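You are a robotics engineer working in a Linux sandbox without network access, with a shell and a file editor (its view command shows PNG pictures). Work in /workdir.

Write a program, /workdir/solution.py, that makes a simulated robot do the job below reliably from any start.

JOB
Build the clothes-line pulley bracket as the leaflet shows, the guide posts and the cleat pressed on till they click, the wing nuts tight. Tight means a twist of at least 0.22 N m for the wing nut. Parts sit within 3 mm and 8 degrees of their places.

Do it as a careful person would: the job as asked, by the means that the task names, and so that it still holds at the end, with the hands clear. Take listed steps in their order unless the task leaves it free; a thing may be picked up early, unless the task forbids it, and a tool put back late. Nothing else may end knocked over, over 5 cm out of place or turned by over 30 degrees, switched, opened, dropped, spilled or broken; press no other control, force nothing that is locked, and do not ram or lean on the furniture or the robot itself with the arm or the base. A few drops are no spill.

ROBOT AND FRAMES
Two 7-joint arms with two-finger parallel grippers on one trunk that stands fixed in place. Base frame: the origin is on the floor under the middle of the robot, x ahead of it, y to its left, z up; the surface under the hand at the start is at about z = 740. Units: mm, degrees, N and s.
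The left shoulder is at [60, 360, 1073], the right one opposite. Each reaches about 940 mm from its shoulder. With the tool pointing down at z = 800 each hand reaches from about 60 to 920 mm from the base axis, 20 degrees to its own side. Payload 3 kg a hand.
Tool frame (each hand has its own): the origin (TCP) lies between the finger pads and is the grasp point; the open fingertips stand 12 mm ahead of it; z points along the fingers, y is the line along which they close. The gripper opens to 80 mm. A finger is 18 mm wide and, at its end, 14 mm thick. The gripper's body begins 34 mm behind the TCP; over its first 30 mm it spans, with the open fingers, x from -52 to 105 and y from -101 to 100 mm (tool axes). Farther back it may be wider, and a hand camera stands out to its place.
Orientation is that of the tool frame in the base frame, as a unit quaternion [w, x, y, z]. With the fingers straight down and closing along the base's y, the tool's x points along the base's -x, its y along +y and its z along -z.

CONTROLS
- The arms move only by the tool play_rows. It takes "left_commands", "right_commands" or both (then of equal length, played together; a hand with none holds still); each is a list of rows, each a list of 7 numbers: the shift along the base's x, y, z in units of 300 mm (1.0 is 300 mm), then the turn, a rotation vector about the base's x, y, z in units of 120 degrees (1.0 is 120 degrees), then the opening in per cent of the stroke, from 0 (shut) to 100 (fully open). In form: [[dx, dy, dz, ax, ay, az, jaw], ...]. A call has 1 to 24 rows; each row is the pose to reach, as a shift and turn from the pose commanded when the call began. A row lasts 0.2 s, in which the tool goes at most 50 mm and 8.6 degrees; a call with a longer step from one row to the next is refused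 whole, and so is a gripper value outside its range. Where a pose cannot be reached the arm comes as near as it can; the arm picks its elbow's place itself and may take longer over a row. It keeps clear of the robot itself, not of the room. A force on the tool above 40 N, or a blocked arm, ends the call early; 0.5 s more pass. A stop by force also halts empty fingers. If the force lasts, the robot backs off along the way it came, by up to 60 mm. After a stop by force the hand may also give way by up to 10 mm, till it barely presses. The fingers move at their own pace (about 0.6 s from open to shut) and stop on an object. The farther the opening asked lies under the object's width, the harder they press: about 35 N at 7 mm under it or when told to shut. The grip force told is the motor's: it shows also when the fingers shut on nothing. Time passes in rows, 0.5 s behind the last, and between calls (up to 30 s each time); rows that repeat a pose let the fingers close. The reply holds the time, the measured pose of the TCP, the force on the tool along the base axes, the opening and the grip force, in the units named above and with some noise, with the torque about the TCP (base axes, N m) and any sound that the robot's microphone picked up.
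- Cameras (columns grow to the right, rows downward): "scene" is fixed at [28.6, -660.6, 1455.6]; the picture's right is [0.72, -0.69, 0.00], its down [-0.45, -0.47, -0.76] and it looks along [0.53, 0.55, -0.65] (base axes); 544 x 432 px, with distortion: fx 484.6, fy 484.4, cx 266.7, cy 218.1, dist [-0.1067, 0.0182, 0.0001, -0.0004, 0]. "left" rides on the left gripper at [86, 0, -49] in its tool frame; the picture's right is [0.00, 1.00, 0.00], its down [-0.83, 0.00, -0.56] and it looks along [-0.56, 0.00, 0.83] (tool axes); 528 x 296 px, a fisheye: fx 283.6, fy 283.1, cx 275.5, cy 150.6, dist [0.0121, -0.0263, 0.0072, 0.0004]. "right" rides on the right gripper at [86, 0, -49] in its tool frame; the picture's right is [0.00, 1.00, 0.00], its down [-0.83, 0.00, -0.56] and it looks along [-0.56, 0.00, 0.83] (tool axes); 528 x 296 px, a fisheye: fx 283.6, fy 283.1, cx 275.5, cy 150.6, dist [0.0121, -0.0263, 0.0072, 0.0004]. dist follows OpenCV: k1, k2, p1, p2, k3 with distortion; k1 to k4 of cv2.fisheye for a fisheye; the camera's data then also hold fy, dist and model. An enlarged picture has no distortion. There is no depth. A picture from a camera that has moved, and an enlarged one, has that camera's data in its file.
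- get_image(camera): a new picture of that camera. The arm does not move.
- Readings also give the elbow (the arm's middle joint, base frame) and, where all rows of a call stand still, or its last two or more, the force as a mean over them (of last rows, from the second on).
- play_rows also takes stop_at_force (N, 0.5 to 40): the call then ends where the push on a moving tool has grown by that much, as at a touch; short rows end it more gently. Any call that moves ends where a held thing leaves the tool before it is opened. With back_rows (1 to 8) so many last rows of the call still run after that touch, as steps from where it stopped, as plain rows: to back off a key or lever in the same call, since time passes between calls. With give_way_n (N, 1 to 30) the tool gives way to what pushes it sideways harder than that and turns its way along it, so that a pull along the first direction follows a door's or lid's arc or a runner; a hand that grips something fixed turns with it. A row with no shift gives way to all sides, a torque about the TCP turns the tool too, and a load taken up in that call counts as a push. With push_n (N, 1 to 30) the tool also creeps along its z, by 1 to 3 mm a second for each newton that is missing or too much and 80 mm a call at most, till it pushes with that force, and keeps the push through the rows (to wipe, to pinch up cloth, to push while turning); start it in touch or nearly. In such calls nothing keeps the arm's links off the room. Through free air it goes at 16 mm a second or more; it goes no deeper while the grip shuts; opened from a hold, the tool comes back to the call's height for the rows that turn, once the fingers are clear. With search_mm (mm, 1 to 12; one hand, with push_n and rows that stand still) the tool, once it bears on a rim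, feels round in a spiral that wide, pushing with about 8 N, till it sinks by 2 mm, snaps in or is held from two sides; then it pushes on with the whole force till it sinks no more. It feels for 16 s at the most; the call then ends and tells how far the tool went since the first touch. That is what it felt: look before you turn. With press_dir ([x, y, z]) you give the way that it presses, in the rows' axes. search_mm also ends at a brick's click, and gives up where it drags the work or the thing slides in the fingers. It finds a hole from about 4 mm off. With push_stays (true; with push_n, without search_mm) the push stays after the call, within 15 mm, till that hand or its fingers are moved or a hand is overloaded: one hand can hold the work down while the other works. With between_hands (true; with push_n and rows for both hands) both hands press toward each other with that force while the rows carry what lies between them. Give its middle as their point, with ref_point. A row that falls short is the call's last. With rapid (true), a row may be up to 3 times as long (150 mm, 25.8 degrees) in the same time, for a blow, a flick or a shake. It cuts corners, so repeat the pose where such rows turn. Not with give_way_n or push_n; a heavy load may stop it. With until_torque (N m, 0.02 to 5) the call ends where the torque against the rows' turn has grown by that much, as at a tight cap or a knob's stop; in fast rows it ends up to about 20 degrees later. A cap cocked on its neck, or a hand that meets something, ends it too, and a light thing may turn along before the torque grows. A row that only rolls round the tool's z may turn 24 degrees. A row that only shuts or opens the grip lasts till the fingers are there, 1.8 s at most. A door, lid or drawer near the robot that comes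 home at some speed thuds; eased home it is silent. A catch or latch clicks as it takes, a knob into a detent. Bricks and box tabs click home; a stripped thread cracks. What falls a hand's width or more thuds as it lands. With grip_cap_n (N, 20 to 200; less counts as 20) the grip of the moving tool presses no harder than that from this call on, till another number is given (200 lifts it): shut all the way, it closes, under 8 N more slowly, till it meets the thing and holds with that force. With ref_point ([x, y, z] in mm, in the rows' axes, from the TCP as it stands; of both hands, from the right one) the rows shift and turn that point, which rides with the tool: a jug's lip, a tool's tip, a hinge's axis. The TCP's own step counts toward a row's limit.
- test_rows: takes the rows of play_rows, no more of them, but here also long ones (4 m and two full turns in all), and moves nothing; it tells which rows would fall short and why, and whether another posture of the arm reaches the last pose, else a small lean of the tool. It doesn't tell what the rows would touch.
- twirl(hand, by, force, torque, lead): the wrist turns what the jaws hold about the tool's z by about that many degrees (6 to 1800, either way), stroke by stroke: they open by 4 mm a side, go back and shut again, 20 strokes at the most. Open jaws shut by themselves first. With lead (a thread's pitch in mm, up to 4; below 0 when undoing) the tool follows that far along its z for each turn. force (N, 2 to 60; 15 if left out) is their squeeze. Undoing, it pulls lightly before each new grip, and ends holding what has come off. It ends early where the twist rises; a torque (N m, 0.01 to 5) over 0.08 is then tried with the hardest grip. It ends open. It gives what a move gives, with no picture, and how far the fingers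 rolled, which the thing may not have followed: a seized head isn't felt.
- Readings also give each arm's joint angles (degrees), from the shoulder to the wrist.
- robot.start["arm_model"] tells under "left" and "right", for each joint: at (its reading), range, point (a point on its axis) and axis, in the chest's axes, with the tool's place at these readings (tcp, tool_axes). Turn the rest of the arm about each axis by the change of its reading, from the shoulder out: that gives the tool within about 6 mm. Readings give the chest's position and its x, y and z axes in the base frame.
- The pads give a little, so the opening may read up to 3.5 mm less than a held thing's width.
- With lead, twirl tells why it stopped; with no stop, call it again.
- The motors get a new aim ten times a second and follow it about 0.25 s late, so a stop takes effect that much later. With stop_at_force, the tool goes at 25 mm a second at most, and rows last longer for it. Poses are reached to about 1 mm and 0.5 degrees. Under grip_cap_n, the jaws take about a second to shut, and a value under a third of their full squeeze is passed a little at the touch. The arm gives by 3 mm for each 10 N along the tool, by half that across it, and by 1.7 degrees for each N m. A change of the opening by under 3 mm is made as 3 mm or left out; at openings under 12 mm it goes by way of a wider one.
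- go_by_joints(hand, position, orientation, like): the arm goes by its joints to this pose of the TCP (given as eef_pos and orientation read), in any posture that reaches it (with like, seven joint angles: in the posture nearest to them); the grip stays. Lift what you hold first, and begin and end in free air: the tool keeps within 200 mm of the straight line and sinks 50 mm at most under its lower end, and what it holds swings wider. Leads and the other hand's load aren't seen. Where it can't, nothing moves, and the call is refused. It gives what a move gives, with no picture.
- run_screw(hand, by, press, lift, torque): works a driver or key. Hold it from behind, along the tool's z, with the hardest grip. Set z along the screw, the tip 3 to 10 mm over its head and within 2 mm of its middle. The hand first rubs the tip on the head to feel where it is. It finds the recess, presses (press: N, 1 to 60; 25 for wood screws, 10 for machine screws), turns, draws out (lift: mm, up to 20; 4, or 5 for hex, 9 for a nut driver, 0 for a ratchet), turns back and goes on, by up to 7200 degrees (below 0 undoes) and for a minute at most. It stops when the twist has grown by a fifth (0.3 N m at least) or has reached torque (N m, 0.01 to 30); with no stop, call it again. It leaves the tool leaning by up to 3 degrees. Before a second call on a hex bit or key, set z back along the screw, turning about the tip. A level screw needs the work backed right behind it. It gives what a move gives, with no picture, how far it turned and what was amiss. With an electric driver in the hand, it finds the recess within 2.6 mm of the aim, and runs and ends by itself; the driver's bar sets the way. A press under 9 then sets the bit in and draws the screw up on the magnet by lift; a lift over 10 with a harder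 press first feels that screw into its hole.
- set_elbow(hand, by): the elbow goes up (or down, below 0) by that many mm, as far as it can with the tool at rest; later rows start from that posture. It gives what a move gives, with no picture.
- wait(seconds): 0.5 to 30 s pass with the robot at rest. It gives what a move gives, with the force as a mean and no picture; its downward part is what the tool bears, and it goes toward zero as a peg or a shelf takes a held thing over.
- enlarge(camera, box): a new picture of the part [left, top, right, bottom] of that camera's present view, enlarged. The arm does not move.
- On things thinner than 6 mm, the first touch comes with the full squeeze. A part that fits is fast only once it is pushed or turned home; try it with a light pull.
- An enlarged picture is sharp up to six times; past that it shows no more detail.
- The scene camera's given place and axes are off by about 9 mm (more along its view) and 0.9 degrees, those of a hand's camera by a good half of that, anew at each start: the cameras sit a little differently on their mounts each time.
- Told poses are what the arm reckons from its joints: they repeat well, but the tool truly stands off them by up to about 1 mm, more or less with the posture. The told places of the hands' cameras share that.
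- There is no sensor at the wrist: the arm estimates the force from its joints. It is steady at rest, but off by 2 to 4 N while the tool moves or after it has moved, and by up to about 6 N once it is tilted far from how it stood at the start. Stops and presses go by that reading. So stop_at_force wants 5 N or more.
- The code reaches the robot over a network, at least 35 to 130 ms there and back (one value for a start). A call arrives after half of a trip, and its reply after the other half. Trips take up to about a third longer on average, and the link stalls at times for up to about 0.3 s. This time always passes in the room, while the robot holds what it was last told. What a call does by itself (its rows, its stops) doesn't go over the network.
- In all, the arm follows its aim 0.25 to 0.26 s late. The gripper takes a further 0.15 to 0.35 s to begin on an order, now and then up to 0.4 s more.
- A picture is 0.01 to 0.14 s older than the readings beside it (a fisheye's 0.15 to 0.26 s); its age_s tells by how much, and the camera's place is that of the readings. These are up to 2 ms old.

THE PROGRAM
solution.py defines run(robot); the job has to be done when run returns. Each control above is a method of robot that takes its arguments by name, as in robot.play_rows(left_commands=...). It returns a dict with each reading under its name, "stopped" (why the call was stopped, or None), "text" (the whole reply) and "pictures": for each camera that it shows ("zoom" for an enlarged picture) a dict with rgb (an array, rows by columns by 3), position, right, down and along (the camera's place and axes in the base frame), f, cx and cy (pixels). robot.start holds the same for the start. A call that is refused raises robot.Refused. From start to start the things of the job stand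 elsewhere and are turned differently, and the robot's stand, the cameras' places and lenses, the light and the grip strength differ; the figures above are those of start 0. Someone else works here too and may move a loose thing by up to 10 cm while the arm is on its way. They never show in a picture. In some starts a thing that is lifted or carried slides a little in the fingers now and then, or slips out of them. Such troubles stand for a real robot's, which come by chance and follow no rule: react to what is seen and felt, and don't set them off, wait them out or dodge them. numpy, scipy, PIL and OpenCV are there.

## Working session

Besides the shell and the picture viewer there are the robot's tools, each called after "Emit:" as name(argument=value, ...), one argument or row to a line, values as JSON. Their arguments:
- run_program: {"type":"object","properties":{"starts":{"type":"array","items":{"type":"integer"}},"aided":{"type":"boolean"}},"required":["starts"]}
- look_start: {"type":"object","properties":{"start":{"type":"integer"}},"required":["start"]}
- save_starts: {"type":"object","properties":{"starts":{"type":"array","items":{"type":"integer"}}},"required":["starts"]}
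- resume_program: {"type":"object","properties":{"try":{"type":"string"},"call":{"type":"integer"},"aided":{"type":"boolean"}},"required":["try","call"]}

Start 0 reads:
time: 0.0
left_eef_pos: [507.0, 140.2, 1074.4]
left_orientation: [0.0, 0.0, 1.0, 0.001]
left_force: [0.0, 0.0, 0.0]
left_moment: [0.0, 0.0, 0.0]
left_gripper_width: 80.1
left_grip_force: 0.0
left_joint angles: [21.0, -8.5, 5.0, 127.8, 0.7, 60.7, 25.6]
left_elbow: [90.0, 341.0, 1397.9]
right_eef_pos: [572.8, -292.2, 1072.5]
right_orientation: [0.0, 0.0, 1.0, 0.0]
right_force: [0.0, 0.0, 0.0]
right_moment: [0.0, 0.0, 0.0]
right_gripper_width: 80.1
right_grip_force: 0.0
right_joint angles: [5.1, -5.1, 2.4, 124.3, 0.2, 60.8, 7.3]
right_elbow: [114.1, -351.8, 1395.1]
chest position: [0.0, 0.1, 1073.2]
chest axes: [[1.0, 0.0, 0.0], [0.0, 1.0, 0.0], [0.0, 0.0, 1.0]]
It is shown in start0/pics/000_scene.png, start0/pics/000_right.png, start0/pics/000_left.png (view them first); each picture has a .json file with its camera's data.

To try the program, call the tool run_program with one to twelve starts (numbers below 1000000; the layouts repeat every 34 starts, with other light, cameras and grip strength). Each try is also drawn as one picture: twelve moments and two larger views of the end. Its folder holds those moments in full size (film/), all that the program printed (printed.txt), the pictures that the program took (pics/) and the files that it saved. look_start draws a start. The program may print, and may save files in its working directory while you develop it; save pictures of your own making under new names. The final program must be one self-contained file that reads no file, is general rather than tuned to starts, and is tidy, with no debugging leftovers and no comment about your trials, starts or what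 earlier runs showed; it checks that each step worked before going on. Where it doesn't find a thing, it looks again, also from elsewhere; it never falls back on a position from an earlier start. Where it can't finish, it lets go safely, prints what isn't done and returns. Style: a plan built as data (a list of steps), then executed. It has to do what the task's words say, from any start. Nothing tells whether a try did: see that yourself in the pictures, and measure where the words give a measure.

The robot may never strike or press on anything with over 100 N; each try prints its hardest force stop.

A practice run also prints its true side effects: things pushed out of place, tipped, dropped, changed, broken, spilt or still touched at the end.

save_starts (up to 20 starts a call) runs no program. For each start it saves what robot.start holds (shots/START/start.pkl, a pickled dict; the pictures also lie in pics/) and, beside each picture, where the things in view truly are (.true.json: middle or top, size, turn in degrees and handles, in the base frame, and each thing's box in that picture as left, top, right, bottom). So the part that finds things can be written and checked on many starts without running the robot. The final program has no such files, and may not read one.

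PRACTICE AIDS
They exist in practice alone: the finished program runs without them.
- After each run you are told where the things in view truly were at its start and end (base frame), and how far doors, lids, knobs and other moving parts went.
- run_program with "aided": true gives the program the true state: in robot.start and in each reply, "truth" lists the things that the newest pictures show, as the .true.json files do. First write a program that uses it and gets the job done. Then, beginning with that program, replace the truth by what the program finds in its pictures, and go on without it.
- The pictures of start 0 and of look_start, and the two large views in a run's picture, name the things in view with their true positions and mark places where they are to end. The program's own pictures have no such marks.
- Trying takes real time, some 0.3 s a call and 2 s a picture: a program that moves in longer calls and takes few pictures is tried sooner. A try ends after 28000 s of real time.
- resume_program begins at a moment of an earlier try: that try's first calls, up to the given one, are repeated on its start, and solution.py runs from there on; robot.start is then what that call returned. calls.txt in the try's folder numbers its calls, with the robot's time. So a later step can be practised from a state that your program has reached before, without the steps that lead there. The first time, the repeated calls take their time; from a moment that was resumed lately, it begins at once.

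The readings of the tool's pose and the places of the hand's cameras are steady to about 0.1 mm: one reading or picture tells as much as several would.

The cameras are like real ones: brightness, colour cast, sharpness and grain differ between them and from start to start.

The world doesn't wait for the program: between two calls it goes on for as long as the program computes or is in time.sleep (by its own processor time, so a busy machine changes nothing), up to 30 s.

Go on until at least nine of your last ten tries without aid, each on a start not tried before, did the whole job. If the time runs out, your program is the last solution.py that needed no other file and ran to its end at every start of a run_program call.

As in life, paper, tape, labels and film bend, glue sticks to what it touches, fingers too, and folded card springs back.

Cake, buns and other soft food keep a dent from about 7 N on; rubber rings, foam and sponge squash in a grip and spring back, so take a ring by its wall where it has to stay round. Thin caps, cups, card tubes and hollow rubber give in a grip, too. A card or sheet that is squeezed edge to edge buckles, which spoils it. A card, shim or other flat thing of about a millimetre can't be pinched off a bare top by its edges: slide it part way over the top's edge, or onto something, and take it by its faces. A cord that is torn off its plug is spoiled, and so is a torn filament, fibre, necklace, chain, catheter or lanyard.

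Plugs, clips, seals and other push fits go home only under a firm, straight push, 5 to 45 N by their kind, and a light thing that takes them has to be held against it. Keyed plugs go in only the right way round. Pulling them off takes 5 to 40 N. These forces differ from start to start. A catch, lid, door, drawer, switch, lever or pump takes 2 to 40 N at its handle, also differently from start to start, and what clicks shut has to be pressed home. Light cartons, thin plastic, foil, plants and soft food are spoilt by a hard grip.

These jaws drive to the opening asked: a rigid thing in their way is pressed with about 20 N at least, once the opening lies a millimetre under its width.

```bash
cd /workdir; ls -laR . | head -50; nproc; free -g; python3 -c "import cv2, numpy, scipy; print(cv2.__version__, numpy.__version__, scipy.__version__)"; pip list 2>/dev/null
```

```text
.:
total 16
drwxr-xr-x  4 agent agent 4096 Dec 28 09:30 .
drwxr-xr-x 22 root  root  4096 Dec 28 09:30 ..
drwxr-xr-x  2 agent agent 4096 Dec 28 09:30 pics
drwxr-xr-x  3 agent agent 4096 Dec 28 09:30 start0

./pics:
total 8
drwxr-xr-x 2 agent agent 4096 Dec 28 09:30 .
drwxr-xr-x 4 agent agent 4096 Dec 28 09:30 ..

./start0:
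total 12
drwxr-xr-x 3 agent agent 4096 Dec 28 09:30 .
drwxr-xr-x 4 agent agent 4096 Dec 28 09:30 ..
drwxr-xr-x 2 agent agent 4096 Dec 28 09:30 pics

./start0/pics:
total 864
drwxr-xr-x 2 agent agent   4096 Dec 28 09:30 .
drwxr-xr-x 3 agent agent   4096 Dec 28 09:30 ..
-rw-r--r-- 1 agent agent    266 Jan  1  1970 000_left.json
-rw-r--r-- 1 agent agent 248814 Jan  1  1970 000_left.png
-rw-r--r-- 1 agent agent    270 Jan  1  1970 000_right.json
-rw-r--r-- 1 agent agent 240973 Jan  1  1970 000_right.png
-rw-r--r-- 1 agent agent    274 Jan  1  1970 000_scene.json
-rw-r--r-- 1 agent agent 370853 Jan  1  1970 000_scene.png
2
               total        used        free      shared  buff/cache   available
Mem:               3           0           3           0           0           3
Swap:              0           0           0
4.12.0 2.3.5 1.16.1
```

View /workdir/start0/pics/000_scene.png

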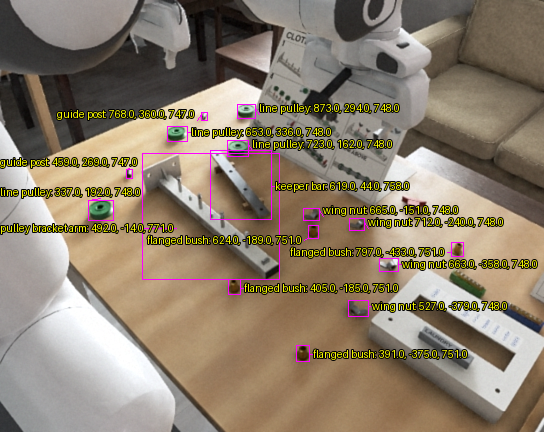

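View /workdir/start0/pics/000_right.png

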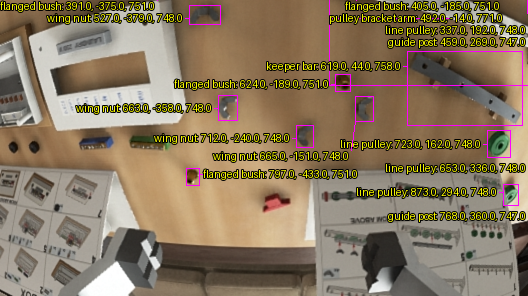

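View /workdir/start0/pics/000_left.png

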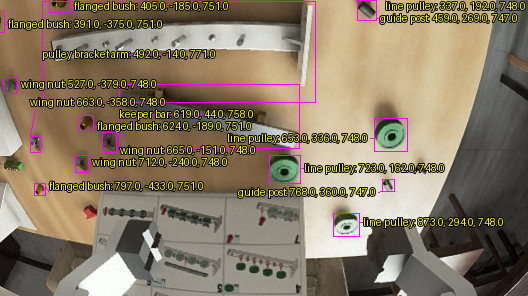

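Emit:
save_starts(
  starts=[0,1,2,3,4,5,6,7,8,9,10,11,12,13,14,15,16,17,18,19],
)

```text
shots/0: start.pkl, pics/000_scene.true.json, pics/000_right.true.json, pics/000_left.true.json
shots/1: start.pkl, pics/000_scene.true.json, pics/000_right.true.json, pics/000_left.true.json
shots/2: start.pkl, pics/000_scene.true.json, pics/000_right.true.json, pics/000_left.true.json
shots/3: start.pkl, pics/000_scene.true.json, pics/000_right.true.json, pics/000_left.true.json
shots/4: start.pkl, pics/000_scene.true.json, pics/000_right.true.json, pics/000_left.true.json
shots/5: start.pkl, pics/000_scene.true.json, pics/000_right.true.json, pics/000_left.true.json
shots/6: start.pkl, pics/000_scene.true.json, pics/000_right.true.json, pics/000_left.true.json
shots/7: start.pkl, pics/000_scene.true.json, pics/000_right.true.json, pics/000_left.true.json
shots/8: start.pkl, pics/000_scene.true.json, pics/000_right.true.json, pics/000_left.true.json
shots/9: start.pkl, pics/000_scene.true.json, pics/000_right.true.json, pics/000_left.true.json
shots/10: start.pkl, pics/000_scene.true.json, pics/000_right.true.json, pics/000_left.true.json
shots/11: start.pkl, pics/000_scene.true.json, pics/000_right.true.json, pics/000_left.true.json
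shots/12: start.pkl, pics/000_scene.true.json, pics/000_right.true.json, pics/000_left.true.json
shots/13: start.pkl, pics/000_scene.true.json, pics/000_right.true.json, pics/000_left.true.json
shots/14: start.pkl, pics/000_scene.true.json, pics/000_right.true.json, pics/000_left.true.json
shots/15: start.pkl, pics/000_scene.true.json, pics/000_right.true.json, pics/000_left.true.json
shots/16: start.pkl, pics/000_scene.true.json, pics/000_right.true.json, pics/000_left.true.json
shots/17: start.pkl, pics/000_scene.true.json, pics/000_right.true.json, pics/000_left.true.json
shots/18: start.pkl, pics/000_scene.true.json, pics/000_right.true.json, pics/000_left.true.json
shots/19: start.pkl, pics/000_scene.true.json, pics/000_right.true.json, pics/000_left.true.json
```

```bash
cd /workdir; cat start0/pics/*.json; ls -R shots | head -40
```

```text
{"position": [420.6, 141.1, 1122.5], "right": [0.0001, 1.0, 0.0025], "down": [0.827, -0.0015, 0.5622], "along": [0.5622, 0.002, -0.827], "f": 283.6, "cx": 275.5, "cy": 150.6, "fy": 283.1, "dist": [0.0121, -0.0263, 0.0072, 0.0004], "model": "fisheye", "age_s": 0.185}{"position": [487.5, -292.1, 1120.7], "right": [-0.0011, 1.0, 0.0009], "down": [0.8274, 0.0005, 0.5617], "along": [0.5617, 0.0013, -0.8274], "f": 283.6, "cx": 275.5, "cy": 150.6, "fy": 283.1, "dist": [0.0121, -0.0263, 0.0072, 0.0004], "model": "fisheye", "age_s": 0.214}{"position": [28.6, -660.6, 1455.6], "right": [0.7199, -0.694, 0.0], "down": [-0.4532, -0.4702, -0.7573], "along": [0.5256, 0.5452, -0.6531], "f": 484.6, "cx": 266.7, "cy": 218.1, "fy": 484.4, "dist": [-0.1067, 0.0182, 0.0001, -0.0004, 0], "model": "radial", "age_s": 0.029}shots:
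0
1
10
11
12
13
14
15
16
17
18
19
2
3
4
5
6
7
8
9

shots/0:
pics
start.pkl

shots/0/pics:
000_left.json
000_left.png
000_left.true.json
000_right.json
000_right.png
000_right.true.json
000_scene.json
000_scene.png
000_scene.true.json

shots/1:
pics
start.pkl
```

```bash
cd /workdir; cat shots/0/pics/000_scene.true.json; echo; python3 -c "
import pickle
d=pickle.load(open('shots/0/start.pkl','rb'))
for k,v in d.items():
    if k=='pictures':
        for c,p in v.items(): print(c,{a:(b if a!='rgb' else b.shape) for a,b in p.items()})
    else: print(k,v)
"
```

```text
{"time_s": 0.0, "things": [{"name": "pulley bracket arm", "centre": [492.0, -14.0, 771.0], "size": [398.0, 100.0, 62.0], "yaw": -93.0, "tilt": 0, "foot_top_z": [740.0, 802.0], "box": [142, 153, 279, 279]}, {"name": "keeper bar", "centre": [619.0, 44.0, 758.0], "size": [280.0, 25.0, 8.0], "yaw": -106.0, "tilt": 0, "foot_top_z": [754.0, 762.0], "box": [210, 150, 271, 219]}, {"name": "flanged bush", "centre": [405.0, -185.0, 751.0], "size": [22.0, 21.0, 22.0], "yaw": -95.0, "tilt": 0, "foot_top_z": [740.0, 762.0], "box": [228, 279, 240, 294]}, {"name": "line pulley", "centre": [723.0, 162.0, 748.0], "size": [52.0, 52.0, 17.0], "yaw": 140.0, "tilt": 0, "foot_top_z": [740.0, 757.0], "box": [227, 140, 248, 156]}, {"name": "flanged bush", "centre": [624.0, -189.0, 751.0], "size": [22.0, 21.0, 22.0], "yaw": -86.0, "tilt": 0, "foot_top_z": [740.0, 762.0], "box": [308, 225, 318, 238]}, {"name": "line pulley", "centre": [337.0, 192.0, 748.0], "size": [52.0, 52.0, 17.0], "yaw": 87.0, "tilt": 0, "foot_top_z": [740.0, 757.0], "box": [88, 200, 113, 220]}, {"name": "flanged bush", "centre": [797.0, -433.0, 751.0], "size": [22.0, 21.0, 22.0], "yaw": -66.0, "tilt": 0, "foot_top_z": [740.0, 762.0], "box": [451, 242, 463, 256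]}, {"name": "line pulley", "centre": [653.0, 336.0, 748.0], "size": [52.0, 52.0, 17.0], "yaw": -107.0, "tilt": 0, "foot_top_z": [740.0, 757.0], "box": [167, 126, 187, 141]}, {"name": "flanged bush", "centre": [391.0, -375.0, 751.0], "size": [22.0, 21.0, 22.0], "yaw": -71.0, "tilt": 0, "foot_top_z": [740.0, 762.0], "box": [296, 345, 309, 361]}, {"name": "line pulley", "centre": [873.0, 294.0, 748.0], "size": [52.0, 52.0, 17.0], "yaw": 84.0, "tilt": 0, "foot_top_z": [740.0, 757.0], "box": [237, 104, 255, 118]}, {"name": "wing nut", "centre": [663.0, -358.0, 748.0], "size": [40.0, 16.0, 21.0], "yaw": 154.0, "tilt": 90, "foot_top_z": [740.0, 756.0], "box": [379, 258, 398, 271]}, {"name": "wing nut", "centre": [665.0, -151.0, 748.0], "size": [40.0, 16.0, 21.0], "yaw": -180.0, "tilt": 90, "foot_top_z": [740.0, 756.0], "box": [303, 208, 319, 220]}, {"name": "wing nut", "centre": [712.0, -240.0, 748.0], "size": [40.0, 16.0, 21.0], "yaw": 169.0, "tilt": 90, "foot_top_z": [740.0, 756.0], "box": [349, 218, 364, 230]}, {"name": "wing nut", "centre": [527.0, -379.0, 748.0], "size": [40.0, 16.0, 21.0], "yaw": 92.0, "tilt": 90, "foot_top_z": [740.0, 756.0], "box": [348, 300, 368, 316]}, {"name": "guide post", "centre": [459.0, 269.0, 747.0], "size": [14.0, 14.0, 21.0], "yaw": -34.0, "tilt": 89, "foot_top_z": [740.0, 754.0], "box": [126, 169, 132, 178]}, {"name": "guide post", "centre": [768.0, 360.0, 747.0], "size": [14.0, 14.0, 21.0], "yaw": 127.0, "tilt": 89, "foot_top_z": [740.0, 754.0], "box": [201, 112, 207, 120]}]}
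stopped None
text time: 0.0
left_eef_pos: [507.0, 140.2, 1074.4]
left_orientation: [0.0, 0.0, 1.0, 0.001]
left_force: [0.0, 0.0, 0.0]
left_moment: [0.0, 0.0, 0.0]
left_gripper_width: 80.1
left_grip_force: 0.0
left_joint angles: [21.0, -8.5, 5.0, 127.8, 0.7, 60.7, 25.6]
left_elbow: [90.0, 341.0, 1397.9]
right_eef_pos: [572.8, -292.2, 1072.5]
right_orientation: [0.0, 0.0, 1.0, 0.0]
right_force: [0.0, 0.0, 0.0]
right_moment: [0.0, 0.0, 0.0]
right_gripper_width: 80.1
right_grip_force: 0.0
right_joint angles: [5.1, -5.1, 2.4, 124.3, 0.2, 60.8, 7.3]
right_elbow: [114.1, -351.8, 1395.1]
chest position: [0.0, 0.1, 1073.2]
chest axes: [[1.0, 0.0, 0.0], [0.0, 1.0, 0.0], [0.0, 0.0, 1.0]]
time 0.0
left_eef_pos [507.0, 140.2, 1074.4]
left_orientation [0.0, 0.0, 1.0, 0.001]
left_force [0.0, 0.0, 0.0]
left_moment [0.0, 0.0, 0.0]
left_gripper_width 80.1
left_grip_force 0.0
left_joint angles [21.0, -8.5, 5.0, 127.8, 0.7, 60.7, 25.6]
left_elbow [90.0, 341.0, 1397.9]
right_eef_pos [572.8, -292.2, 1072.5]
right_orientation [0.0, 0.0, 1.0, 0.0]
right_force [0.0, 0.0, 0.0]
right_moment [0.0, 0.0, 0.0]
right_gripper_width 80.1
right_grip_force 0.0
right_joint angles [5.1, -5.1, 2.4, 124.3, 0.2, 60.8, 7.3]
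right_elbow [114.1, -351.8, 1395.1]
chest position [0.0, 0.1, 1073.2]
chest axes [[1.0, 0.0, 0.0], [0.0, 1.0, 0.0], [0.0, 0.0, 1.0]]
scene {'position': array([  28.6, -660.6, 1455.6]), 'right': array([ 0.7199, -0.694 ,  0.    ]), 'down': array([-0.4532, -0.4702, -0.7573]), 'along': array([ 0.5256,  0.5452, -0.6531]), 'f': 484.6, 'cx': 266.7, 'cy': 218.1, 'fy': 484.4, 'dist': array([-1.067e-01,  1.820e-02,  1.000e-04, -4.000e-04,  0.000e+00]), 'model': 'radial', 'age_s': 0.029, 'rgb': (432, 544, 3)}
right {'position': array([ 487.5, -292.1, 1120.7]), 'right': array([-1.1e-03,  1.0e+00,  9.0e-04]), 'down': array([8.274e-01, 5.000e-04, 5.617e-01]), 'along': array([ 0.5617,  0.0013, -0.8274]), 'f': 283.6, 'cx': 275.5, 'cy': 150.6, 'fy': 283.1, 'dist': array([ 0.0121, -0.0263,  0.0072,  0.0004]), 'model': 'fisheye', 'age_s': 0.214, 'rgb': (296, 528, 3)}
left {'position': array([ 420.6,  141.1, 1122.5]), 'right': array([1.0e-04, 1.0e+00, 2.5e-03]), 'down': array([ 0.827 , -0.0015,  0.5622]), 'along': array([ 0.5622,  0.002 , -0.827 ]), 'f': 283.6, 'cx': 275.5, 'cy': 150.6, 'fy': 283.1, 'dist': array([ 0.0121, -0.0263,  0.0072,  0.0004]), 'model': 'fisheye', 'age_s': 0.185, 'rgb': (296, 528, 3)}
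arm_model {'left': {'at': [20.99, -8.52, 5.05, 127.82, 0.75, 60.7, 25.57], 'range': [[-164.0, 164.0], [-99.0, 99.0], [-164.0, 164.0], [6.0, 174.0], [-164.0, 164.0], [-33.0, 179.0], [-209.0, 119.0]], 'point': [[60.0, 360.0, 0.0], [60.0, 360.0, 0.0], [16.3, 376.8, 312.5], [89.6, 340.9, 324.7], [427.5, 177.9, 208.5], [427.5, 177.9, 208.5], [506.9, 140.0, 101.4]], 'axis': [[0.0, 0.0, -1.0], [0.3582, 0.9336, 0.0], [0.1384, -0.0531, -0.989], [0.4381, 0.8989, 0.013], [-0.7865, 0.3762, 0.4899], [0.4323, 0.9017, 0.0017], [-0.0002, -0.0018, 1.0]], 'slides': [False, False, False, False, False, False, False], 'tcp': [506.9, 140.2, 1.4], 'tool_axes': [[-1.0, 0.0008, -0.0002], [0.0008, 1.0, 0.0018], [0.0002, 0.0018, -1.0]]}, 'right': {'at': [5.13, -5.09, 2.35, 124.29, 0.24, 60.82, 7.35], 'range': [[-164.0, 164.0], [-99.0, 99.0], [-164.0, 164.0], [6.0, 174.0], [-164.0, 164.0], [-33.0, 179.0], [-209.0, 119.0]], 'point': [[60.0, -360.0, 0.0], [60.0, -360.0, 0.0], [32.1, -362.5, 314.8], [113.6, -351.8, 322.1], [485.9, -303.4, 206.7], [485.9, -303.4, 206.7], [573.1, -292.1, 99.6]], 'axis': [[0.0, 0.0, 1.0], [-0.0894, 0.996, 0.0], [-0.0883, -0.0079, 0.9961], [-0.13, 0.9915, -0.0036], [0.8657, 0.1117, -0.488], [-0.128, 0.9918, 0.0], [-0.0004, 0.0, -1.0]], 'slides': [False, False, False, False, False, False, False], 'tcp': [573.0, -292.1, -0.4], 'tool_axes': [[-1.0, -0.0001, 0.0004], [-0.0001, 1.0, 0.0], [-0.0004, 0.0, -1.0]]}}
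```

Emit:
save_starts(
  starts=[20,21,22,23,24,25,26,27,28,29,30,31,32,33],
)

```text
shots/20: start.pkl, pics/000_scene.true.json, pics/000_right.true.json, pics/000_left.true.json
shots/21: start.pkl, pics/000_scene.true.json, pics/000_right.true.json, pics/000_left.true.json
shots/22: start.pkl, pics/000_scene.true.json, pics/000_right.true.json, pics/000_left.true.json
shots/23: start.pkl, pics/000_scene.true.json, pics/000_right.true.json, pics/000_left.true.json
shots/24: start.pkl, pics/000_scene.true.json, pics/000_right.true.json, pics/000_left.true.json
shots/25: start.pkl, pics/000_scene.true.json, pics/000_right.true.json, pics/000_left.true.json
shots/26: start.pkl, pics/000_scene.true.json, pics/000_right.true.json, pics/000_left.true.json
shots/27: start.pkl, pics/000_scene.true.json, pics/000_right.true.json, pics/000_left.true.json
shots/28: start.pkl, pics/000_scene.true.json, pics/000_right.true.json, pics/000_left.true.json
shots/29: start.pkl, pics/000_scene.true.json, pics/000_right.true.json, pics/000_left.true.json
shots/30: start.pkl, pics/000_scene.true.json, pics/000_right.true.json, pics/000_left.true.json
shots/31: start.pkl, pics/000_scene.true.json, pics/000_right.true.json, pics/000_left.true.json
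shots/32: start.pkl, pics/000_scene.true.json, pics/000_right.true.json, pics/000_left.true.json
shots/33: start.pkl, pics/000_scene.true.json, pics/000_right.true.json, pics/000_left.true.json
```

```bash
cd /workdir; mkdir -p dev; cat > dev/mont.py <<'E'
import sys, cv2, numpy as np
def mont(files, cols, out, scale=1.0, labels=None):
    ims=[cv2.imread(f) if isinstance(f,str) else f for f in files]
    h=max(i.shape[0] for i in ims); w=max(i.shape[1] for i in ims)
    rows=(len(ims)+cols-1)//cols
    M=np.zeros((rows*h,cols*w,3),np.uint8)
    for k,i in enumerate(ims):
        r,c=divmod(k,cols)
        M[r*h:r*h+i.shape[0],c*w:c*w+i.shape[1]]=i
        if labels: cv2.putText(M,str(labels[k]),(c*w+4,r*h+16),cv2.FONT_HERSHEY_SIMPLEX,0.55,(0,255,255),2)
    if scale!=1: M=cv2.resize(M,None,fx=scale,fy=scale,interpolation=cv2.INTER_CUBIC if scale>1 else cv2.INTER_AREA)
    cv2.imwrite(out,M)
if __name__=='__main__':
    mont(sys.argv[4:],int(sys.argv[1]),sys.argv[3],float(sys.argv[2]),[f.split('/')[-1][:-4] for f in sys.argv[4:]])
E
python3 - <<'E'
import sys; sys.path.insert(0,'dev')
from mont import *
for g in range(3):
    ids=list(range(g*12,min(34,g*12+12)))
    mont([f'shots/{i}/pics/000_scene.png' for i in ids],4,f'dev/scenes{g}.png',1.0,ids)
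E
```

```text
(no output)
```

View /workdir/dev/scenes0.png

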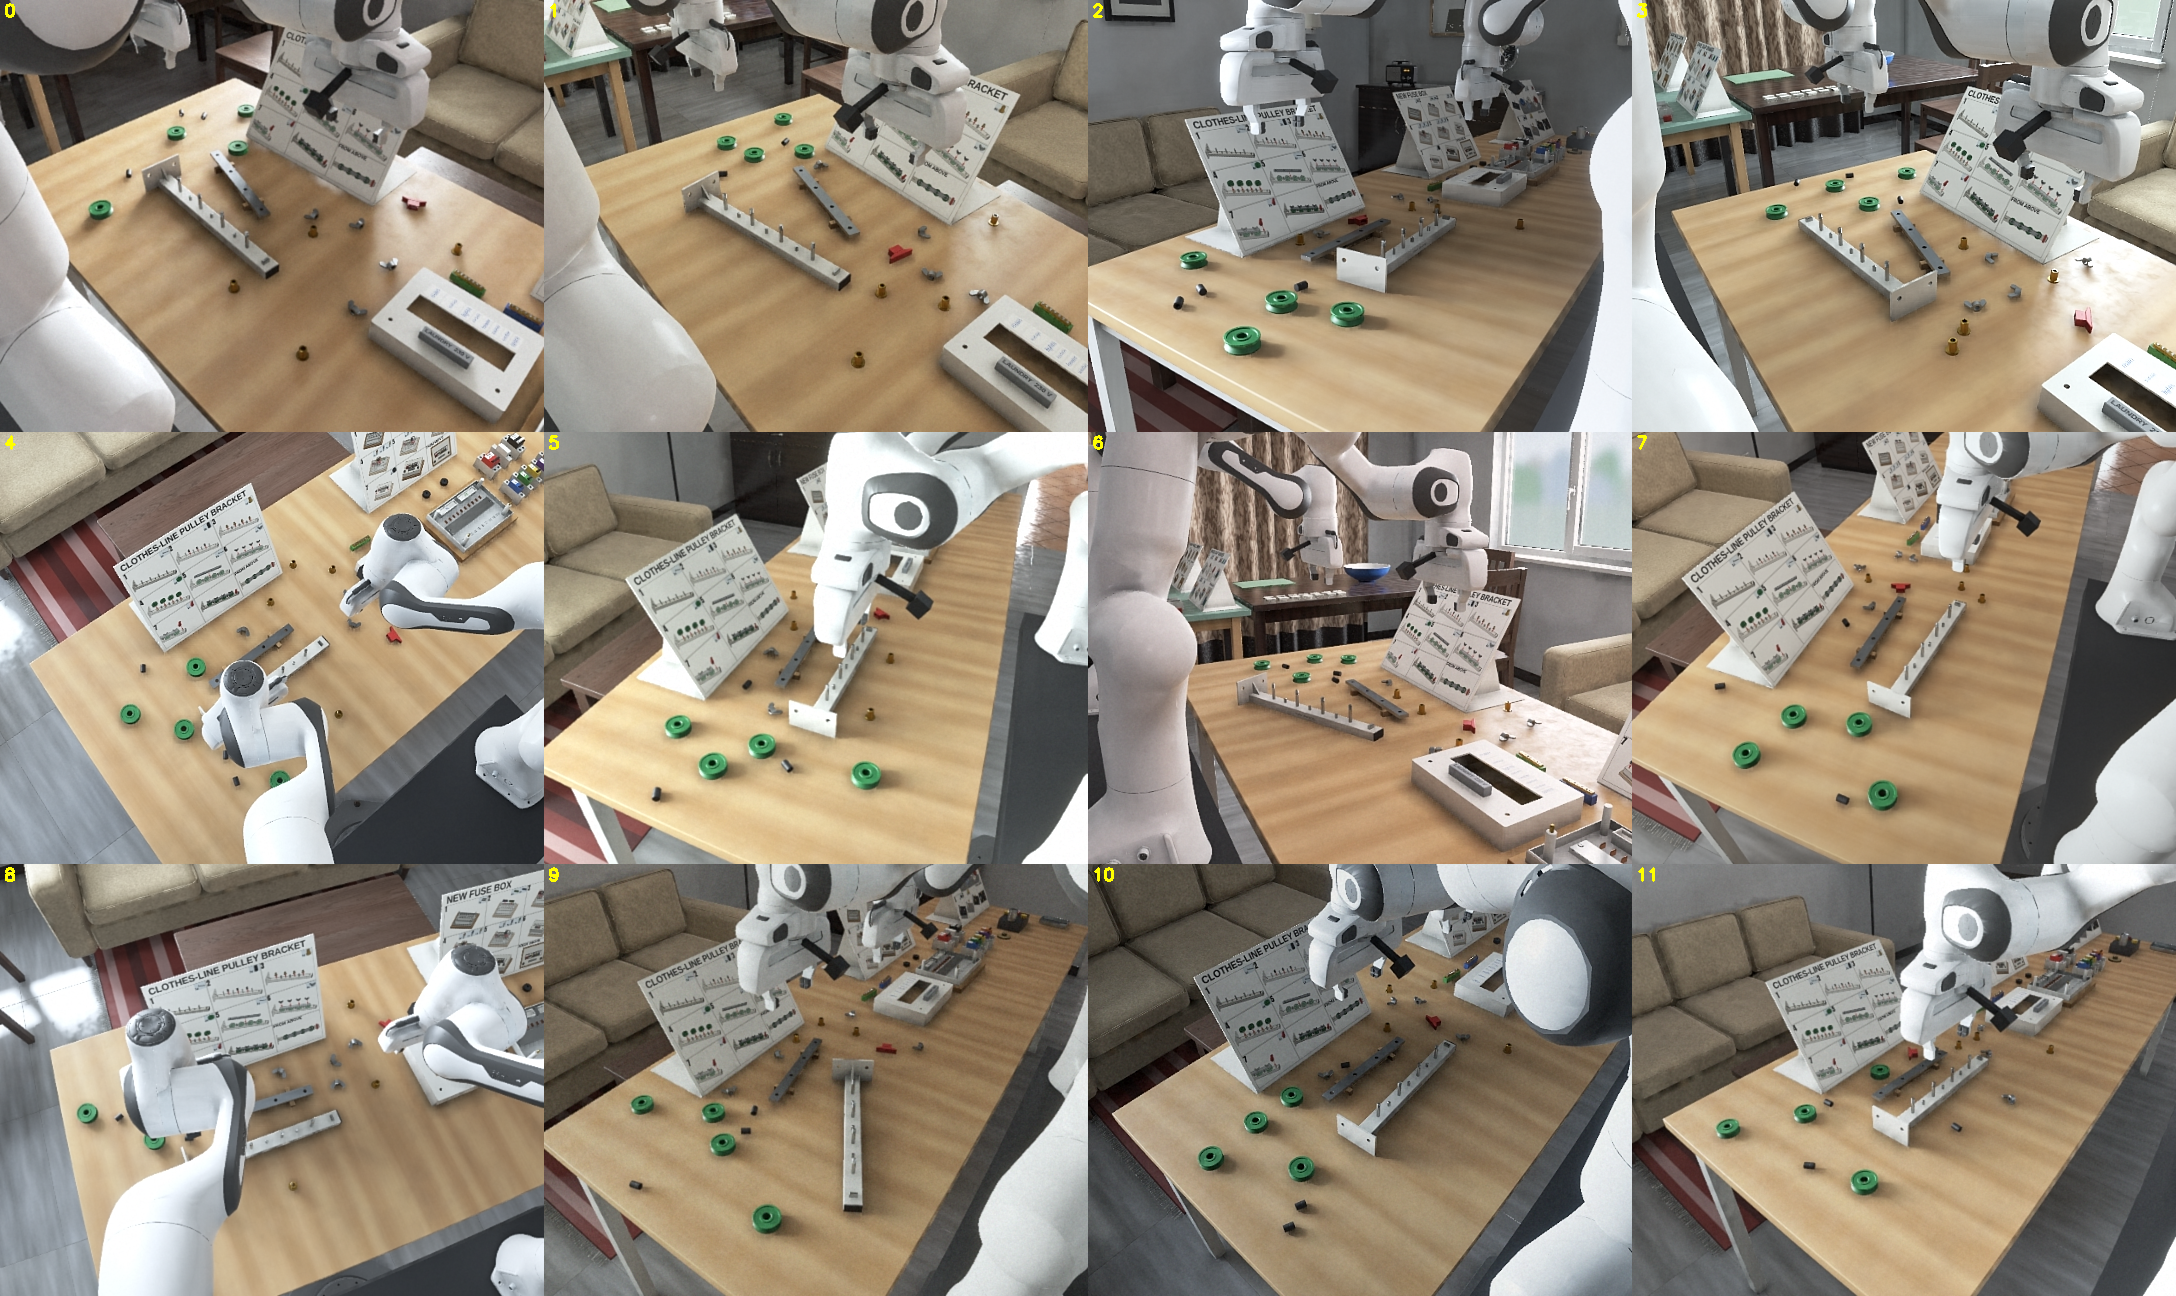

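```bash
cd /workdir; cat > dev/truth.py <<'E'
import json,glob,pickle
def truth(s):
    T={}
    for c in ['scene','left','right']:
        d=json.load(open(f'/workdir/shots/{s}/pics/000_{c}.true.json'))
        for t in d['things']:
            T[(t['name'],tuple(t['centre']))]=t
    return sorted(T.values(),key=lambda t:t['name'])
if __name__=='__main__':
    for s in range(34):
        d=pickle.load(open(f'/workdir/shots/{s}/start.pkl','rb'))
        print(s,d['left_eef_pos'],d['right_eef_pos'],d['chest position'], d['pictures']['scene']['position'])
        T=truth(s)
        names=sorted(set(t['name'] for t in T))
        for n in names:
            L=[t for t in T if t['name']==n]
            print('   ',n,L[0]['size'],' '.join('(%d,%d,%d|%d,%d)'%(*t['centre'],t['yaw'],t['tilt']) for t in L))
E
python3 dev/truth.py | head -150
```

```text
0 [507.0, 140.2, 1074.4] [572.8, -292.2, 1072.5] [0.0, 0.1, 1073.2] [  28.6 -660.6 1455.6]
    flanged bush [22.0, 21.0, 22.0] (405,-185,751|-95,0) (624,-189,751|-86,0) (797,-433,751|-66,0) (391,-375,751|-71,0)
    guide post [14.0, 14.0, 21.0] (459,269,747|-34,89) (768,360,747|127,89)
    keeper bar [280.0, 25.0, 8.0] (619,44,758|-106,0)
    line pulley [52.0, 52.0, 17.0] (723,162,748|140,0) (337,192,748|87,0) (653,336,748|-107,0) (873,294,748|84,0)
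    pulley bracket arm [398.0, 100.0, 62.0] (492,-14,771|-93,0)
    wing nut [40.0, 16.0, 21.0] (663,-358,748|154,90) (665,-151,748|-180,90) (712,-240,748|169,90) (527,-379,748|92,90)
1 [475.9, 216.1, 1008.2] [532.6, -245.4, 1040.4] [-0.1, -0.1, 1073.0] [  41.8 -663.3 1400.1]
    flanged bush [22.0, 21.0, 22.0] (880,-262,751|16,0) (602,-353,751|-3,0) (402,-347,751|-109,0) (535,-262,751|-70,0)
    guide post [14.0, 14.0, 21.0] (724,290,747|115,89) (451,239,747|112,89)
    keeper bar [280.0, 25.0, 8.0] (627,13,758|-103,0)
    line pulley [52.0, 52.0, 17.0] (593,374,748|-27,0) (731,216,748|-168,0) (617,278,748|-32,0) (796,401,748|48,0)
    pulley bracket arm [398.0, 100.0, 62.0] (456,-14,771|-78,0)
    wing nut [40.0, 16.0, 21.0] (643,-288,748|125,90) (668,-382,748|-84,90) (720,138,748|-17,90) (725,-195,748|55,90)
2 [633.4, 206.5, 1027.7] [547.4, -390.8, 992.9] [-0.0, -0.2, 1072.9] [  71.8  789.5 1139.8]
    flanged bush [22.0, 21.0, 22.0] (616,-339,751|-158,0) (402,-344,751|-144,0) (754,31,751|94,0) (680,-320,751|14,0)
    guide post [14.0, 14.0, 21.0] (607,198,747|169,89) (736,310,747|-114,89)
    keeper bar [280.0, 25.0, 8.0] (661,-22,758|-91,0)
    line pulley [52.0, 52.0, 17.0] (481,234,748|-110,0) (592,263,748|67,0) (556,383,748|118,0) (849,237,748|-106,0)
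    pulley bracket arm [398.0, 100.0, 62.0] (541,-72,771|-87,0)
    wing nut [40.0, 16.0, 21.0] (756,-382,748|177,90) (851,-326,748|73,90) (746,-29,748|24,90) (671,-414,748|-23,90)
3 [587.5, 292.6, 1019.2] [589.8, -225.6, 1017.9] [-0.1, 0.0, 1073.1] [  93.9 -584.  1257.1]
    flanged bush [22.0, 21.0, 22.0] (522,-150,751|107,0) (759,-139,751|-21,0) (699,53,751|-85,0) (477,-174,751|-174,0)
    guide post [14.0, 14.0, 21.0] (542,567,747|-34,89) (713,312,747|-28,89)
    keeper bar [280.0, 25.0, 8.0] (618,110,758|-105,0)
    line pulley [52.0, 52.0, 17.0] (827,445,748|-147,0) (617,482,748|-148,0) (634,333,748|-165,0) (427,423,748|40,0)
    pulley bracket arm [398.0, 100.0, 62.0] (475,138,771|94,0)
    wing nut [40.0, 16.0, 21.0] (856,-140,748|-87,90) (663,-129,748|-145,90) (579,-115,748|152,90) (709,-19,748|29,90)
4 [497.8, 150.1, 992.5] [543.7, -258.6, 1021.6] [0.1, 0.1, 1072.9] [ 260.5  301.1 2104.6]
    flanged bush [22.0, 21.0, 22.0] (845,-285,751|-155,0) (758,-367,751|142,0) (413,-88,751|-145,0) (787,-153,751|41,0)
    guide post [14.0, 14.0, 21.0] (442,234,747|-109,89) (844,251,747|56,89)
    keeper bar [280.0, 25.0, 8.0] (685,-6,758|-90,0)
    line pulley [52.0, 52.0, 17.0] (374,147,748|-141,0) (756,134,748|133,0) (756,350,748|-21,0) (634,261,748|29,0)
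    pulley bracket arm [398.0, 100.0, 62.0] (595,1,771|-90,0)
    wing nut [40.0, 16.0, 21.0] (664,-346,748|18,90) (510,-413,748|156,90) (762,-35,748|-151,90) (586,-297,748|30,90)
5 [457.8, 257.6, 1036.5] [587.9, -179.9, 1023.1] [0.0, 0.1, 1072.9] [ 285.9  796.  1398.6]
    flanged bush [22.0, 21.0, 22.0] (450,114,751|170,0) (741,-134,751|18,0) (464,-95,751|48,0) (815,-290,751|-143,0)
    guide post [14.0, 14.0, 21.0] (733,131,747|178,89) (548,307,747|58,89)
    keeper bar [280.0, 25.0, 8.0] (667,-22,758|-86,0)
    line pulley [52.0, 52.0, 17.0] (613,283,748|-173,0) (408,271,748|90,0) (792,307,748|-93,0) (672,364,748|168,0)
    pulley bracket arm [398.0, 100.0, 62.0] (545,1,771|-90,0)
    wing nut [40.0, 16.0, 21.0] (640,181,748|-28,90) (682,-228,748|64,90) (740,-2,748|-165,90) (681,-379,748|110,90)
6 [571.3, 240.7, 1037.5] [648.5, -205.7, 1037.8] [0.0, -0.2, 1072.9] [   37.6 -1059.3  1218.7]
    flanged bush [22.0, 21.0, 22.0] (657,-262,751|82,0) (698,56,751|-127,0) (695,-65,751|67,0) (891,-147,751|-85,0)
    guide post [14.0, 14.0, 21.0] (607,239,747|4,89) (526,430,747|-159,89)
    keeper bar [280.0, 25.0, 8.0] (626,44,758|-89,0)
    line pulley [52.0, 52.0, 17.0] (726,401,748|-18,0) (529,300,748|-139,0) (634,459,748|25,0) (463,469,748|-155,0)
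    pulley bracket arm [398.0, 100.0, 62.0] (448,35,771|-64,0)
    wing nut [40.0, 16.0, 21.0] (722,148,748|-94,90) (768,-279,748|-3,90) (874,-249,748|5,90) (598,-261,748|39,90)
7 [404.7, 68.3, 1086.1] [441.1, -330.4, 1053.1] [-0.1, 0.1, 1072.9] [ 250.   714.2 1471.8]
    flanged bush [22.0, 21.0, 22.0] (498,-294,751|-161,0) (511,-388,751|108,0) (759,-230,751|81,0) (429,-260,751|-152,0)
    guide post [14.0, 14.0, 21.0] (886,276,747|125,89) (500,407,747|-90,89)
    keeper bar [280.0, 25.0, 8.0] (626,-27,758|-90,0)
    line pulley [52.0, 52.0, 17.0] (546,248,748|158,0) (437,373,748|105,0) (682,283,748|134,0) (715,401,748|87,0)
    pulley bracket arm [398.0, 100.0, 62.0] (492,-14,771|-95,0)
    wing nut [40.0, 16.0, 21.0] (679,-383,748|-51,90) (812,-277,748|11,90) (697,-114,748|62,90) (730,-386,748|105,90)
8 [632.9, 262.5, 1024.1] [592.2, -235.4, 1009.4] [0.2, -0.0, 1073.0] [ 288.4  215.  1846.5]
    flanged bush [22.0, 21.0, 22.0] (739,99,751|61,0) (854,-246,751|-21,0) (434,94,751|-178,0) (607,-209,751|24,0)
    guide post [14.0, 14.0, 21.0] (490,409,747|-94,89) (748,454,747|-156,89)
    keeper bar [280.0, 25.0, 8.0] (652,100,758|-92,0)
    line pulley [52.0, 52.0, 17.0] (401,434,748|-85,0) (659,381,748|0,0) (785,531,748|-161,0) (754,356,748|-162,0)
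    pulley bracket arm [398.0, 100.0, 62.0] (554,120,771|-89,0)
    wing nut [40.0, 16.0, 21.0] (724,20,748|-136,90) (736,-204,748|-95,90) (706,-132,748|11,90) (641,-112,748|-103,90)
9 [543.9, 208.0, 1084.9] [546.0, -170.1, 1034.9] [0.0, -0.1, 1073.0] [ 124.3  745.5 1417.7]
    flanged bush [22.0, 21.0, 22.0] (756,-210,751|16,0) (533,-92,751|101,0) (762,-95,751|-103,0) (644,-223,751|130,0)
    guide post [14.0, 14.0, 21.0] (634,262,747|-52,89) (708,501,747|-74,89)
    keeper bar [280.0, 25.0, 8.0] (670,23,758|-77,0)
    line pulley [52.0, 52.0, 17.0] (889,340,748|-131,0) (731,262,748|155,0) (452,411,748|-27,0) (644,322,748|103,0)
    pulley bracket arm [398.0, 100.0, 62.0] (441,135,771|121,0)
    wing nut [40.0, 16.0, 21.0] (758,182,748|60,90) (464,-259,748|78,90) (755,-6,748|-33,90) (711,-306,748|74,90)
10 [588.7, 140.6, 1075.9] [637.7, -274.2, 1025.1] [0.1, -0.1, 1073.1] [ 133.3  648.3 1529.8]
    flanged bush [22.0, 21.0, 22.0] (425,-255,751|-47,0) (739,-369,751|141,0) (715,-112,751|-44,0) (827,-260,751|-121,0)
    guide post [14.0, 14.0, 21.0] (701,70,747|-36,89) (500,412,747|-23,89)
    keeper bar [280.0, 25.0, 8.0] (650,50,758|-90,0)
    line pulley [52.0, 52.0, 17.0] (720,232,748|7,0) (718,464,748|-121,0) (723,338,748|37,0) (558,355,748|14,0)
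    pulley bracket arm [398.0, 100.0, 62.0] (533,33,771|-86,0)
    wing nut [40.0, 16.0, 21.0] (540,-217,748|36,90) (780,-217,748|106,90) (724,-273,748|6,90) (713,126,748|59,90)
11 [507.5, 205.6, 1035.4] [583.7, -374.1, 1060.3] [0.0, -0.2, 1073.0] [ 174.5  727.7 1381.6]
    flanged bush [22.0, 21.0, 22.0] (742,-222,751|-4,0) (878,-275,751|-100,0) (520,-371,751|41,0) (729,-303,751|-42,0)
    guide post [14.0, 14.0, 21.0] (836,206,747|-86,89) (546,87,747|-100,89)
    keeper bar [280.0, 25.0, 8.0] (748,-10,758|-91,0)
    line pulley [52.0, 52.0, 17.0] (593,336,748|122,0) (846,270,748|-128,0) (941,419,748|147,0) (827,28,748|67,0)
    pulley bracket arm [398.0, 100.0, 62.0] (645,1,771|-90,0)
    wing nut [40.0, 16.0, 21.0] (802,-341,748|-38,90) (502,-82,748|154,90) (655,-236,748|161,90) (749,-362,748|-71,90)
12 [684.9, 110.1, 1059.5] [462.3, -326.8, 1074.9] [-0.0, -0.1, 1073.1] [ 220.4  752.4 1470.4]
    flanged bush [22.0, 21.0, 22.0] (366,-126,751|-52,0) (639,-385,751|-77,0) (804,-27,751|-107,0) (521,-339,751|-124,0)
    guide post [14.0, 14.0, 21.0] (760,-108,747|175,89) (579,204,747|116,89)
    keeper bar [280.0, 25.0, 8.0] (702,19,758|-90,0)
    line pulley [52.0, 52.0, 17.0] (771,272,748|20,0) (732,363,748|179,0) (809,414,748|66,0) (514,220,748|76,0)
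    pulley bracket arm [398.0, 100.0, 62.0] (591,-31,771|-94,0)
    wing nut [40.0, 16.0, 21.0] (814,-321,748|179,90) (898,-390,748|-90,90) (765,-263,748|56,90) (719,-185,748|-8,90)
13 [407.6, 44.3, 1058.2] [430.3, -282.2, 1021.6] [-0.0, 0.1, 1073.1] [ 287.6  710.1 1451. ]
    flanged bush [22.0, 21.0, 22.0] (379,-224,751|-97,0) (708,-404,751|122,0) (757,-311,751|-163,0) (714,-339,751|107,0)
    guide post [14.0, 14.0, 21.0] (516,322,747|118,89) (710,269,747|122,89)
    keeper bar [280.0, 25.0, 8.0] (661,-49,758|-100,0)
    line pulley [52.0, 52.0, 17.0] (661,328,748|-91,0) (813,371,748|-175,0) (622,235,748|88,0) (840,261,748|167,0)
    pulley bracket arm [398.0, 100.0, 62.0] (545,-49,771|-89,0)
    wing nut [40.0, 16.0, 21.0] (873,-316,748|26,90) (397,-21,748|-102,90) (640,-251,748|77,90) (422,-270,748|-18,90)
14 [442.6, 267.4, 1091.0] [547.6, -117.7, 999.0] [-0.1, 0.0, 1073.0] [ 394.    77.  1868.7]
    flanged bush [22.0, 21.0, 22.0] (696,-89,751|-28,0) (751,-87,751|-112,0) (480,-215,751|12,0) (606,7,751|-122,0)
    guide post [14.0, 14.0, 21.0] (856,360,747|-122,89) (727,400,747|-52,89)
    keeper bar [280.0, 25.0, 8.0] (700,100,758|-90,0)
    line pulley [52.0, 52.0, 17.0] (774,160,748|100,0) (729,514,748|-86,0) (577,153,748|127,0) (672,320,748|-5,0)
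    pulley bracket arm [398.0, 100.0, 62.0] (448,294,771|-84,0)
    wing nut [40.0, 16.0, 21.0] (813,23,748|-110,90) (641,-66,748|172,90) (713,-186,748|-116,90) (787,84,748|16,90)
15 [579.5, 180.2, 1057.9] [544.0, -286.4, 1064.7] [-0.1, -0.0, 1073.0] [ 375.5  849.4 1466.9]
    flanged bush [22.0, 21.0, 22.0] (750,114,751|-137,0) (482,-292,751|150,0) (581,-274,751|178,0) (527,-220,751|64,0)
    guide post [14.0, 14.0, 21.0] (611,347,747|64,89) (552,58,747|-49,89)
    keeper bar [280.0, 25.0, 8.0] (658,60,758|-86,0)
    line pulley [52.0, 52.0, 17.0] (646,247,748|-174,0) (569,202,748|162,0) (415,416,748|-56,0) (650,466,748|-146,0)
    pulley bracket arm [398.0, 100.0, 62.0] (420,70,771|77,0)
    wing nut [40.0, 16.0, 21.0] (635,-282,748|39,90) (571,9,748|-24,90) (672,-168,748|141,90) (739,-288,748|-167,90)
16 [570.6, 124.6, 1077.2] [492.7, -296.7, 1078.4] [-0.1, 0.2, 1072.9] [ 293.7  737.6 1451.4]
    flanged bush [22.0, 21.0, 22.0] (418,-354,751|-154,0) (591,-385,751|-40,0) (709,-256,751|126,0) (590,-323,751|80,0)
    guide post [14.0, 14.0, 21.0] (687,242,747|91,89) (433,217,747|23,89)
    keeper bar [280.0, 25.0, 8.0] (650,0,758|-90,0)
    line pulley [52.0, 52.0, 17.0] (757,337,748|128,0) (472,417,748|155,0) (892,276,748|157,0) (640,315,748|66,0)
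    pulley bracket arm [398.0, 100.0, 62.0] (555,7,771|-91,0)
    wing nut [40.0, 16.0, 21.0] (714,-195,748|-124,90) (501,-289,748|138,90) (844,-384,748|73,90) (736,-58,748|124,90)
17 [624.1, 187.1, 1018.7] [456.2, -236.7, 1009.9] [-0.0, 0.1, 1073.1] [ 342.5 -292.9 1783.9]
    flanged bush [22.0, 21.0, 22.0] (687,-320,751|-79,0) (610,-352,751|150,0) (361,-327,751|88,0) (702,-227,751|-11,0)
    guide post [14.0, 14.0, 21.0] (867,258,747|-45,89) (698,81,747|-139,89)
    keeper bar [280.0, 25.0, 8.0] (603,24,758|-93,0)
    line pulley [52.0, 52.0, 17.0] (715,180,748|156,0) (660,319,748|36,0) (509,233,748|-160,0) (767,301,748|-92,0)
    pulley bracket arm [398.0, 100.0, 62.0] (489,-57,771|93,0)
    wing nut [40.0, 16.0, 21.0] (729,-147,748|-79,90) (680,-53,748|17,90) (666,-110,748|124,90) (589,-217,748|-47,90)
18 [481.6, 316.4, 1042.3] [670.7, -123.2, 1067.8] [0.1, -0.1, 1073.1] [ 337.2 -685.6 1434.1]
    flanged bush [22.0, 21.0, 22.0] (567,-161,751|97,0) (718,-56,751|6,0) (614,-177,751|32,0) (711,-226,751|-136,0)
    guide post [14.0, 14.0, 21.0] (687,302,747|-81,89) (622,474,747|155,89)
    keeper bar [280.0, 25.0, 8.0] (645,98,758|-81,0)
    line pulley [52.0, 52.0, 17.0] (562,425,748|17,0) (919,404,748|-61,0) (399,255,748|21,0) (826,492,748|67,0)
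    pulley bracket arm [398.0, 100.0, 62.0] (538,117,771|-89,0)
    wing nut [40.0, 16.0, 21.0] (662,-136,748|87,90) (438,118,748|-91,90) (442,-43,748|-30,90) (580,-235,748|175,90)
19 [655.4, 105.0, 1073.1] [473.1, -285.3, 1062.9] [-0.2, 0.1, 1073.1] [ 339.   739.7 1474.5]
    flanged bush [22.0, 21.0, 22.0] (454,-117,751|180,0) (388,-293,751|100,0) (751,-134,751|-91,0) (763,-366,751|98,0)
    guide post [14.0, 14.0, 21.0] (667,176,747|77,89) (749,171,747|-136,89)
    keeper bar [280.0, 25.0, 8.0] (652,-90,758|-85,0)
    line pulley [52.0, 52.0, 17.0] (445,290,748|10,0) (626,253,748|-61,0) (745,329,748|101,0) (795,243,748|-80,0)
    pulley bracket arm [398.0, 100.0, 62.0] (549,-39,771|-92,0)
    wing nut [40.0, 16.0, 21.0] (710,-301,748|92,90) (522,-366,748|-87,90) (716,43,748|-6,90) (716,-205,748|-86,90)
20 [510.4, 162.8, 992.9] [549.6, -311.8, 1033.8] [0.0, 0.0, 1073.0] [ 190.1  267.8 2144.5]
    flanged bush [22.0, 21.0, 22.0] (853,-310,751|-50,0) (658,-308,751|163,0) (688,-259,751|101,0) (889,-229,751|-163,0)
    guide post [14.0, 14.0, 21.0] (626,210,747|46,89) (671,478,747|-87,89)
    keeper bar [280.0, 25.0, 8.0] (616,26,758|-103,0)
    line pulley [52.0, 52.0, 17.0] (652,367,748|-105,0) (395,355,748|-79,0) (574,273,748|99,0) (722,239,748|96,0)
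    pulley bracket arm [398.0, 100.0, 62.0] (452,17,771|93,0)
    wing nut [40.0, 16.0, 21.0] (714,-355,748|-94,90) (767,-210,748|23,90) (715,90,748|57,90) (618,-163,748|-63,90)
21 [436.8, 545.2, 1055.8] [455.5, -377.0, 998.3] [-0.0, 0.0, 1072.8] [ 333.8 -689.7 1613.9]
    flanged bush [22.0, 21.0, 22.0] (666,-375,751|56,0) (759,-241,751|-83,0) (689,-224,751|132,0) (445,-428,751|15,0)
    guide post [14.0, 14.0, 21.0] (507,159,747|-176,89) (695,308,747|130,89)
```

```bash
cd /workdir; cat > solution.py <<'E'
def run(robot):
    r=robot.enlarge(camera="scene", box=[130,50,340,225])
    print(r['text'])
    print({k:v for k,v in r['pictures']['zoom'].items() if k!='rgb'}, r['pictures']['zoom']['rgb'].shape)
    for x0,y0 in [(135,85),(200,75),(260,65),(140,125),(200,115),(260,105),(145,150),(205,145),(260,140)]:
        r=robot.enlarge(camera="scene", box=[x0,y0,x0+80,y0+62])
E
python3 - <<'E'
import sys; sys.path.insert(0,'dev')
from mont import *
ids=list(range(12,34))
mont([f'shots/{i}/pics/000_scene.png' for i in ids],5,f'dev/scenes1.png',0.75,ids)
E
```

```text
(no output)
```

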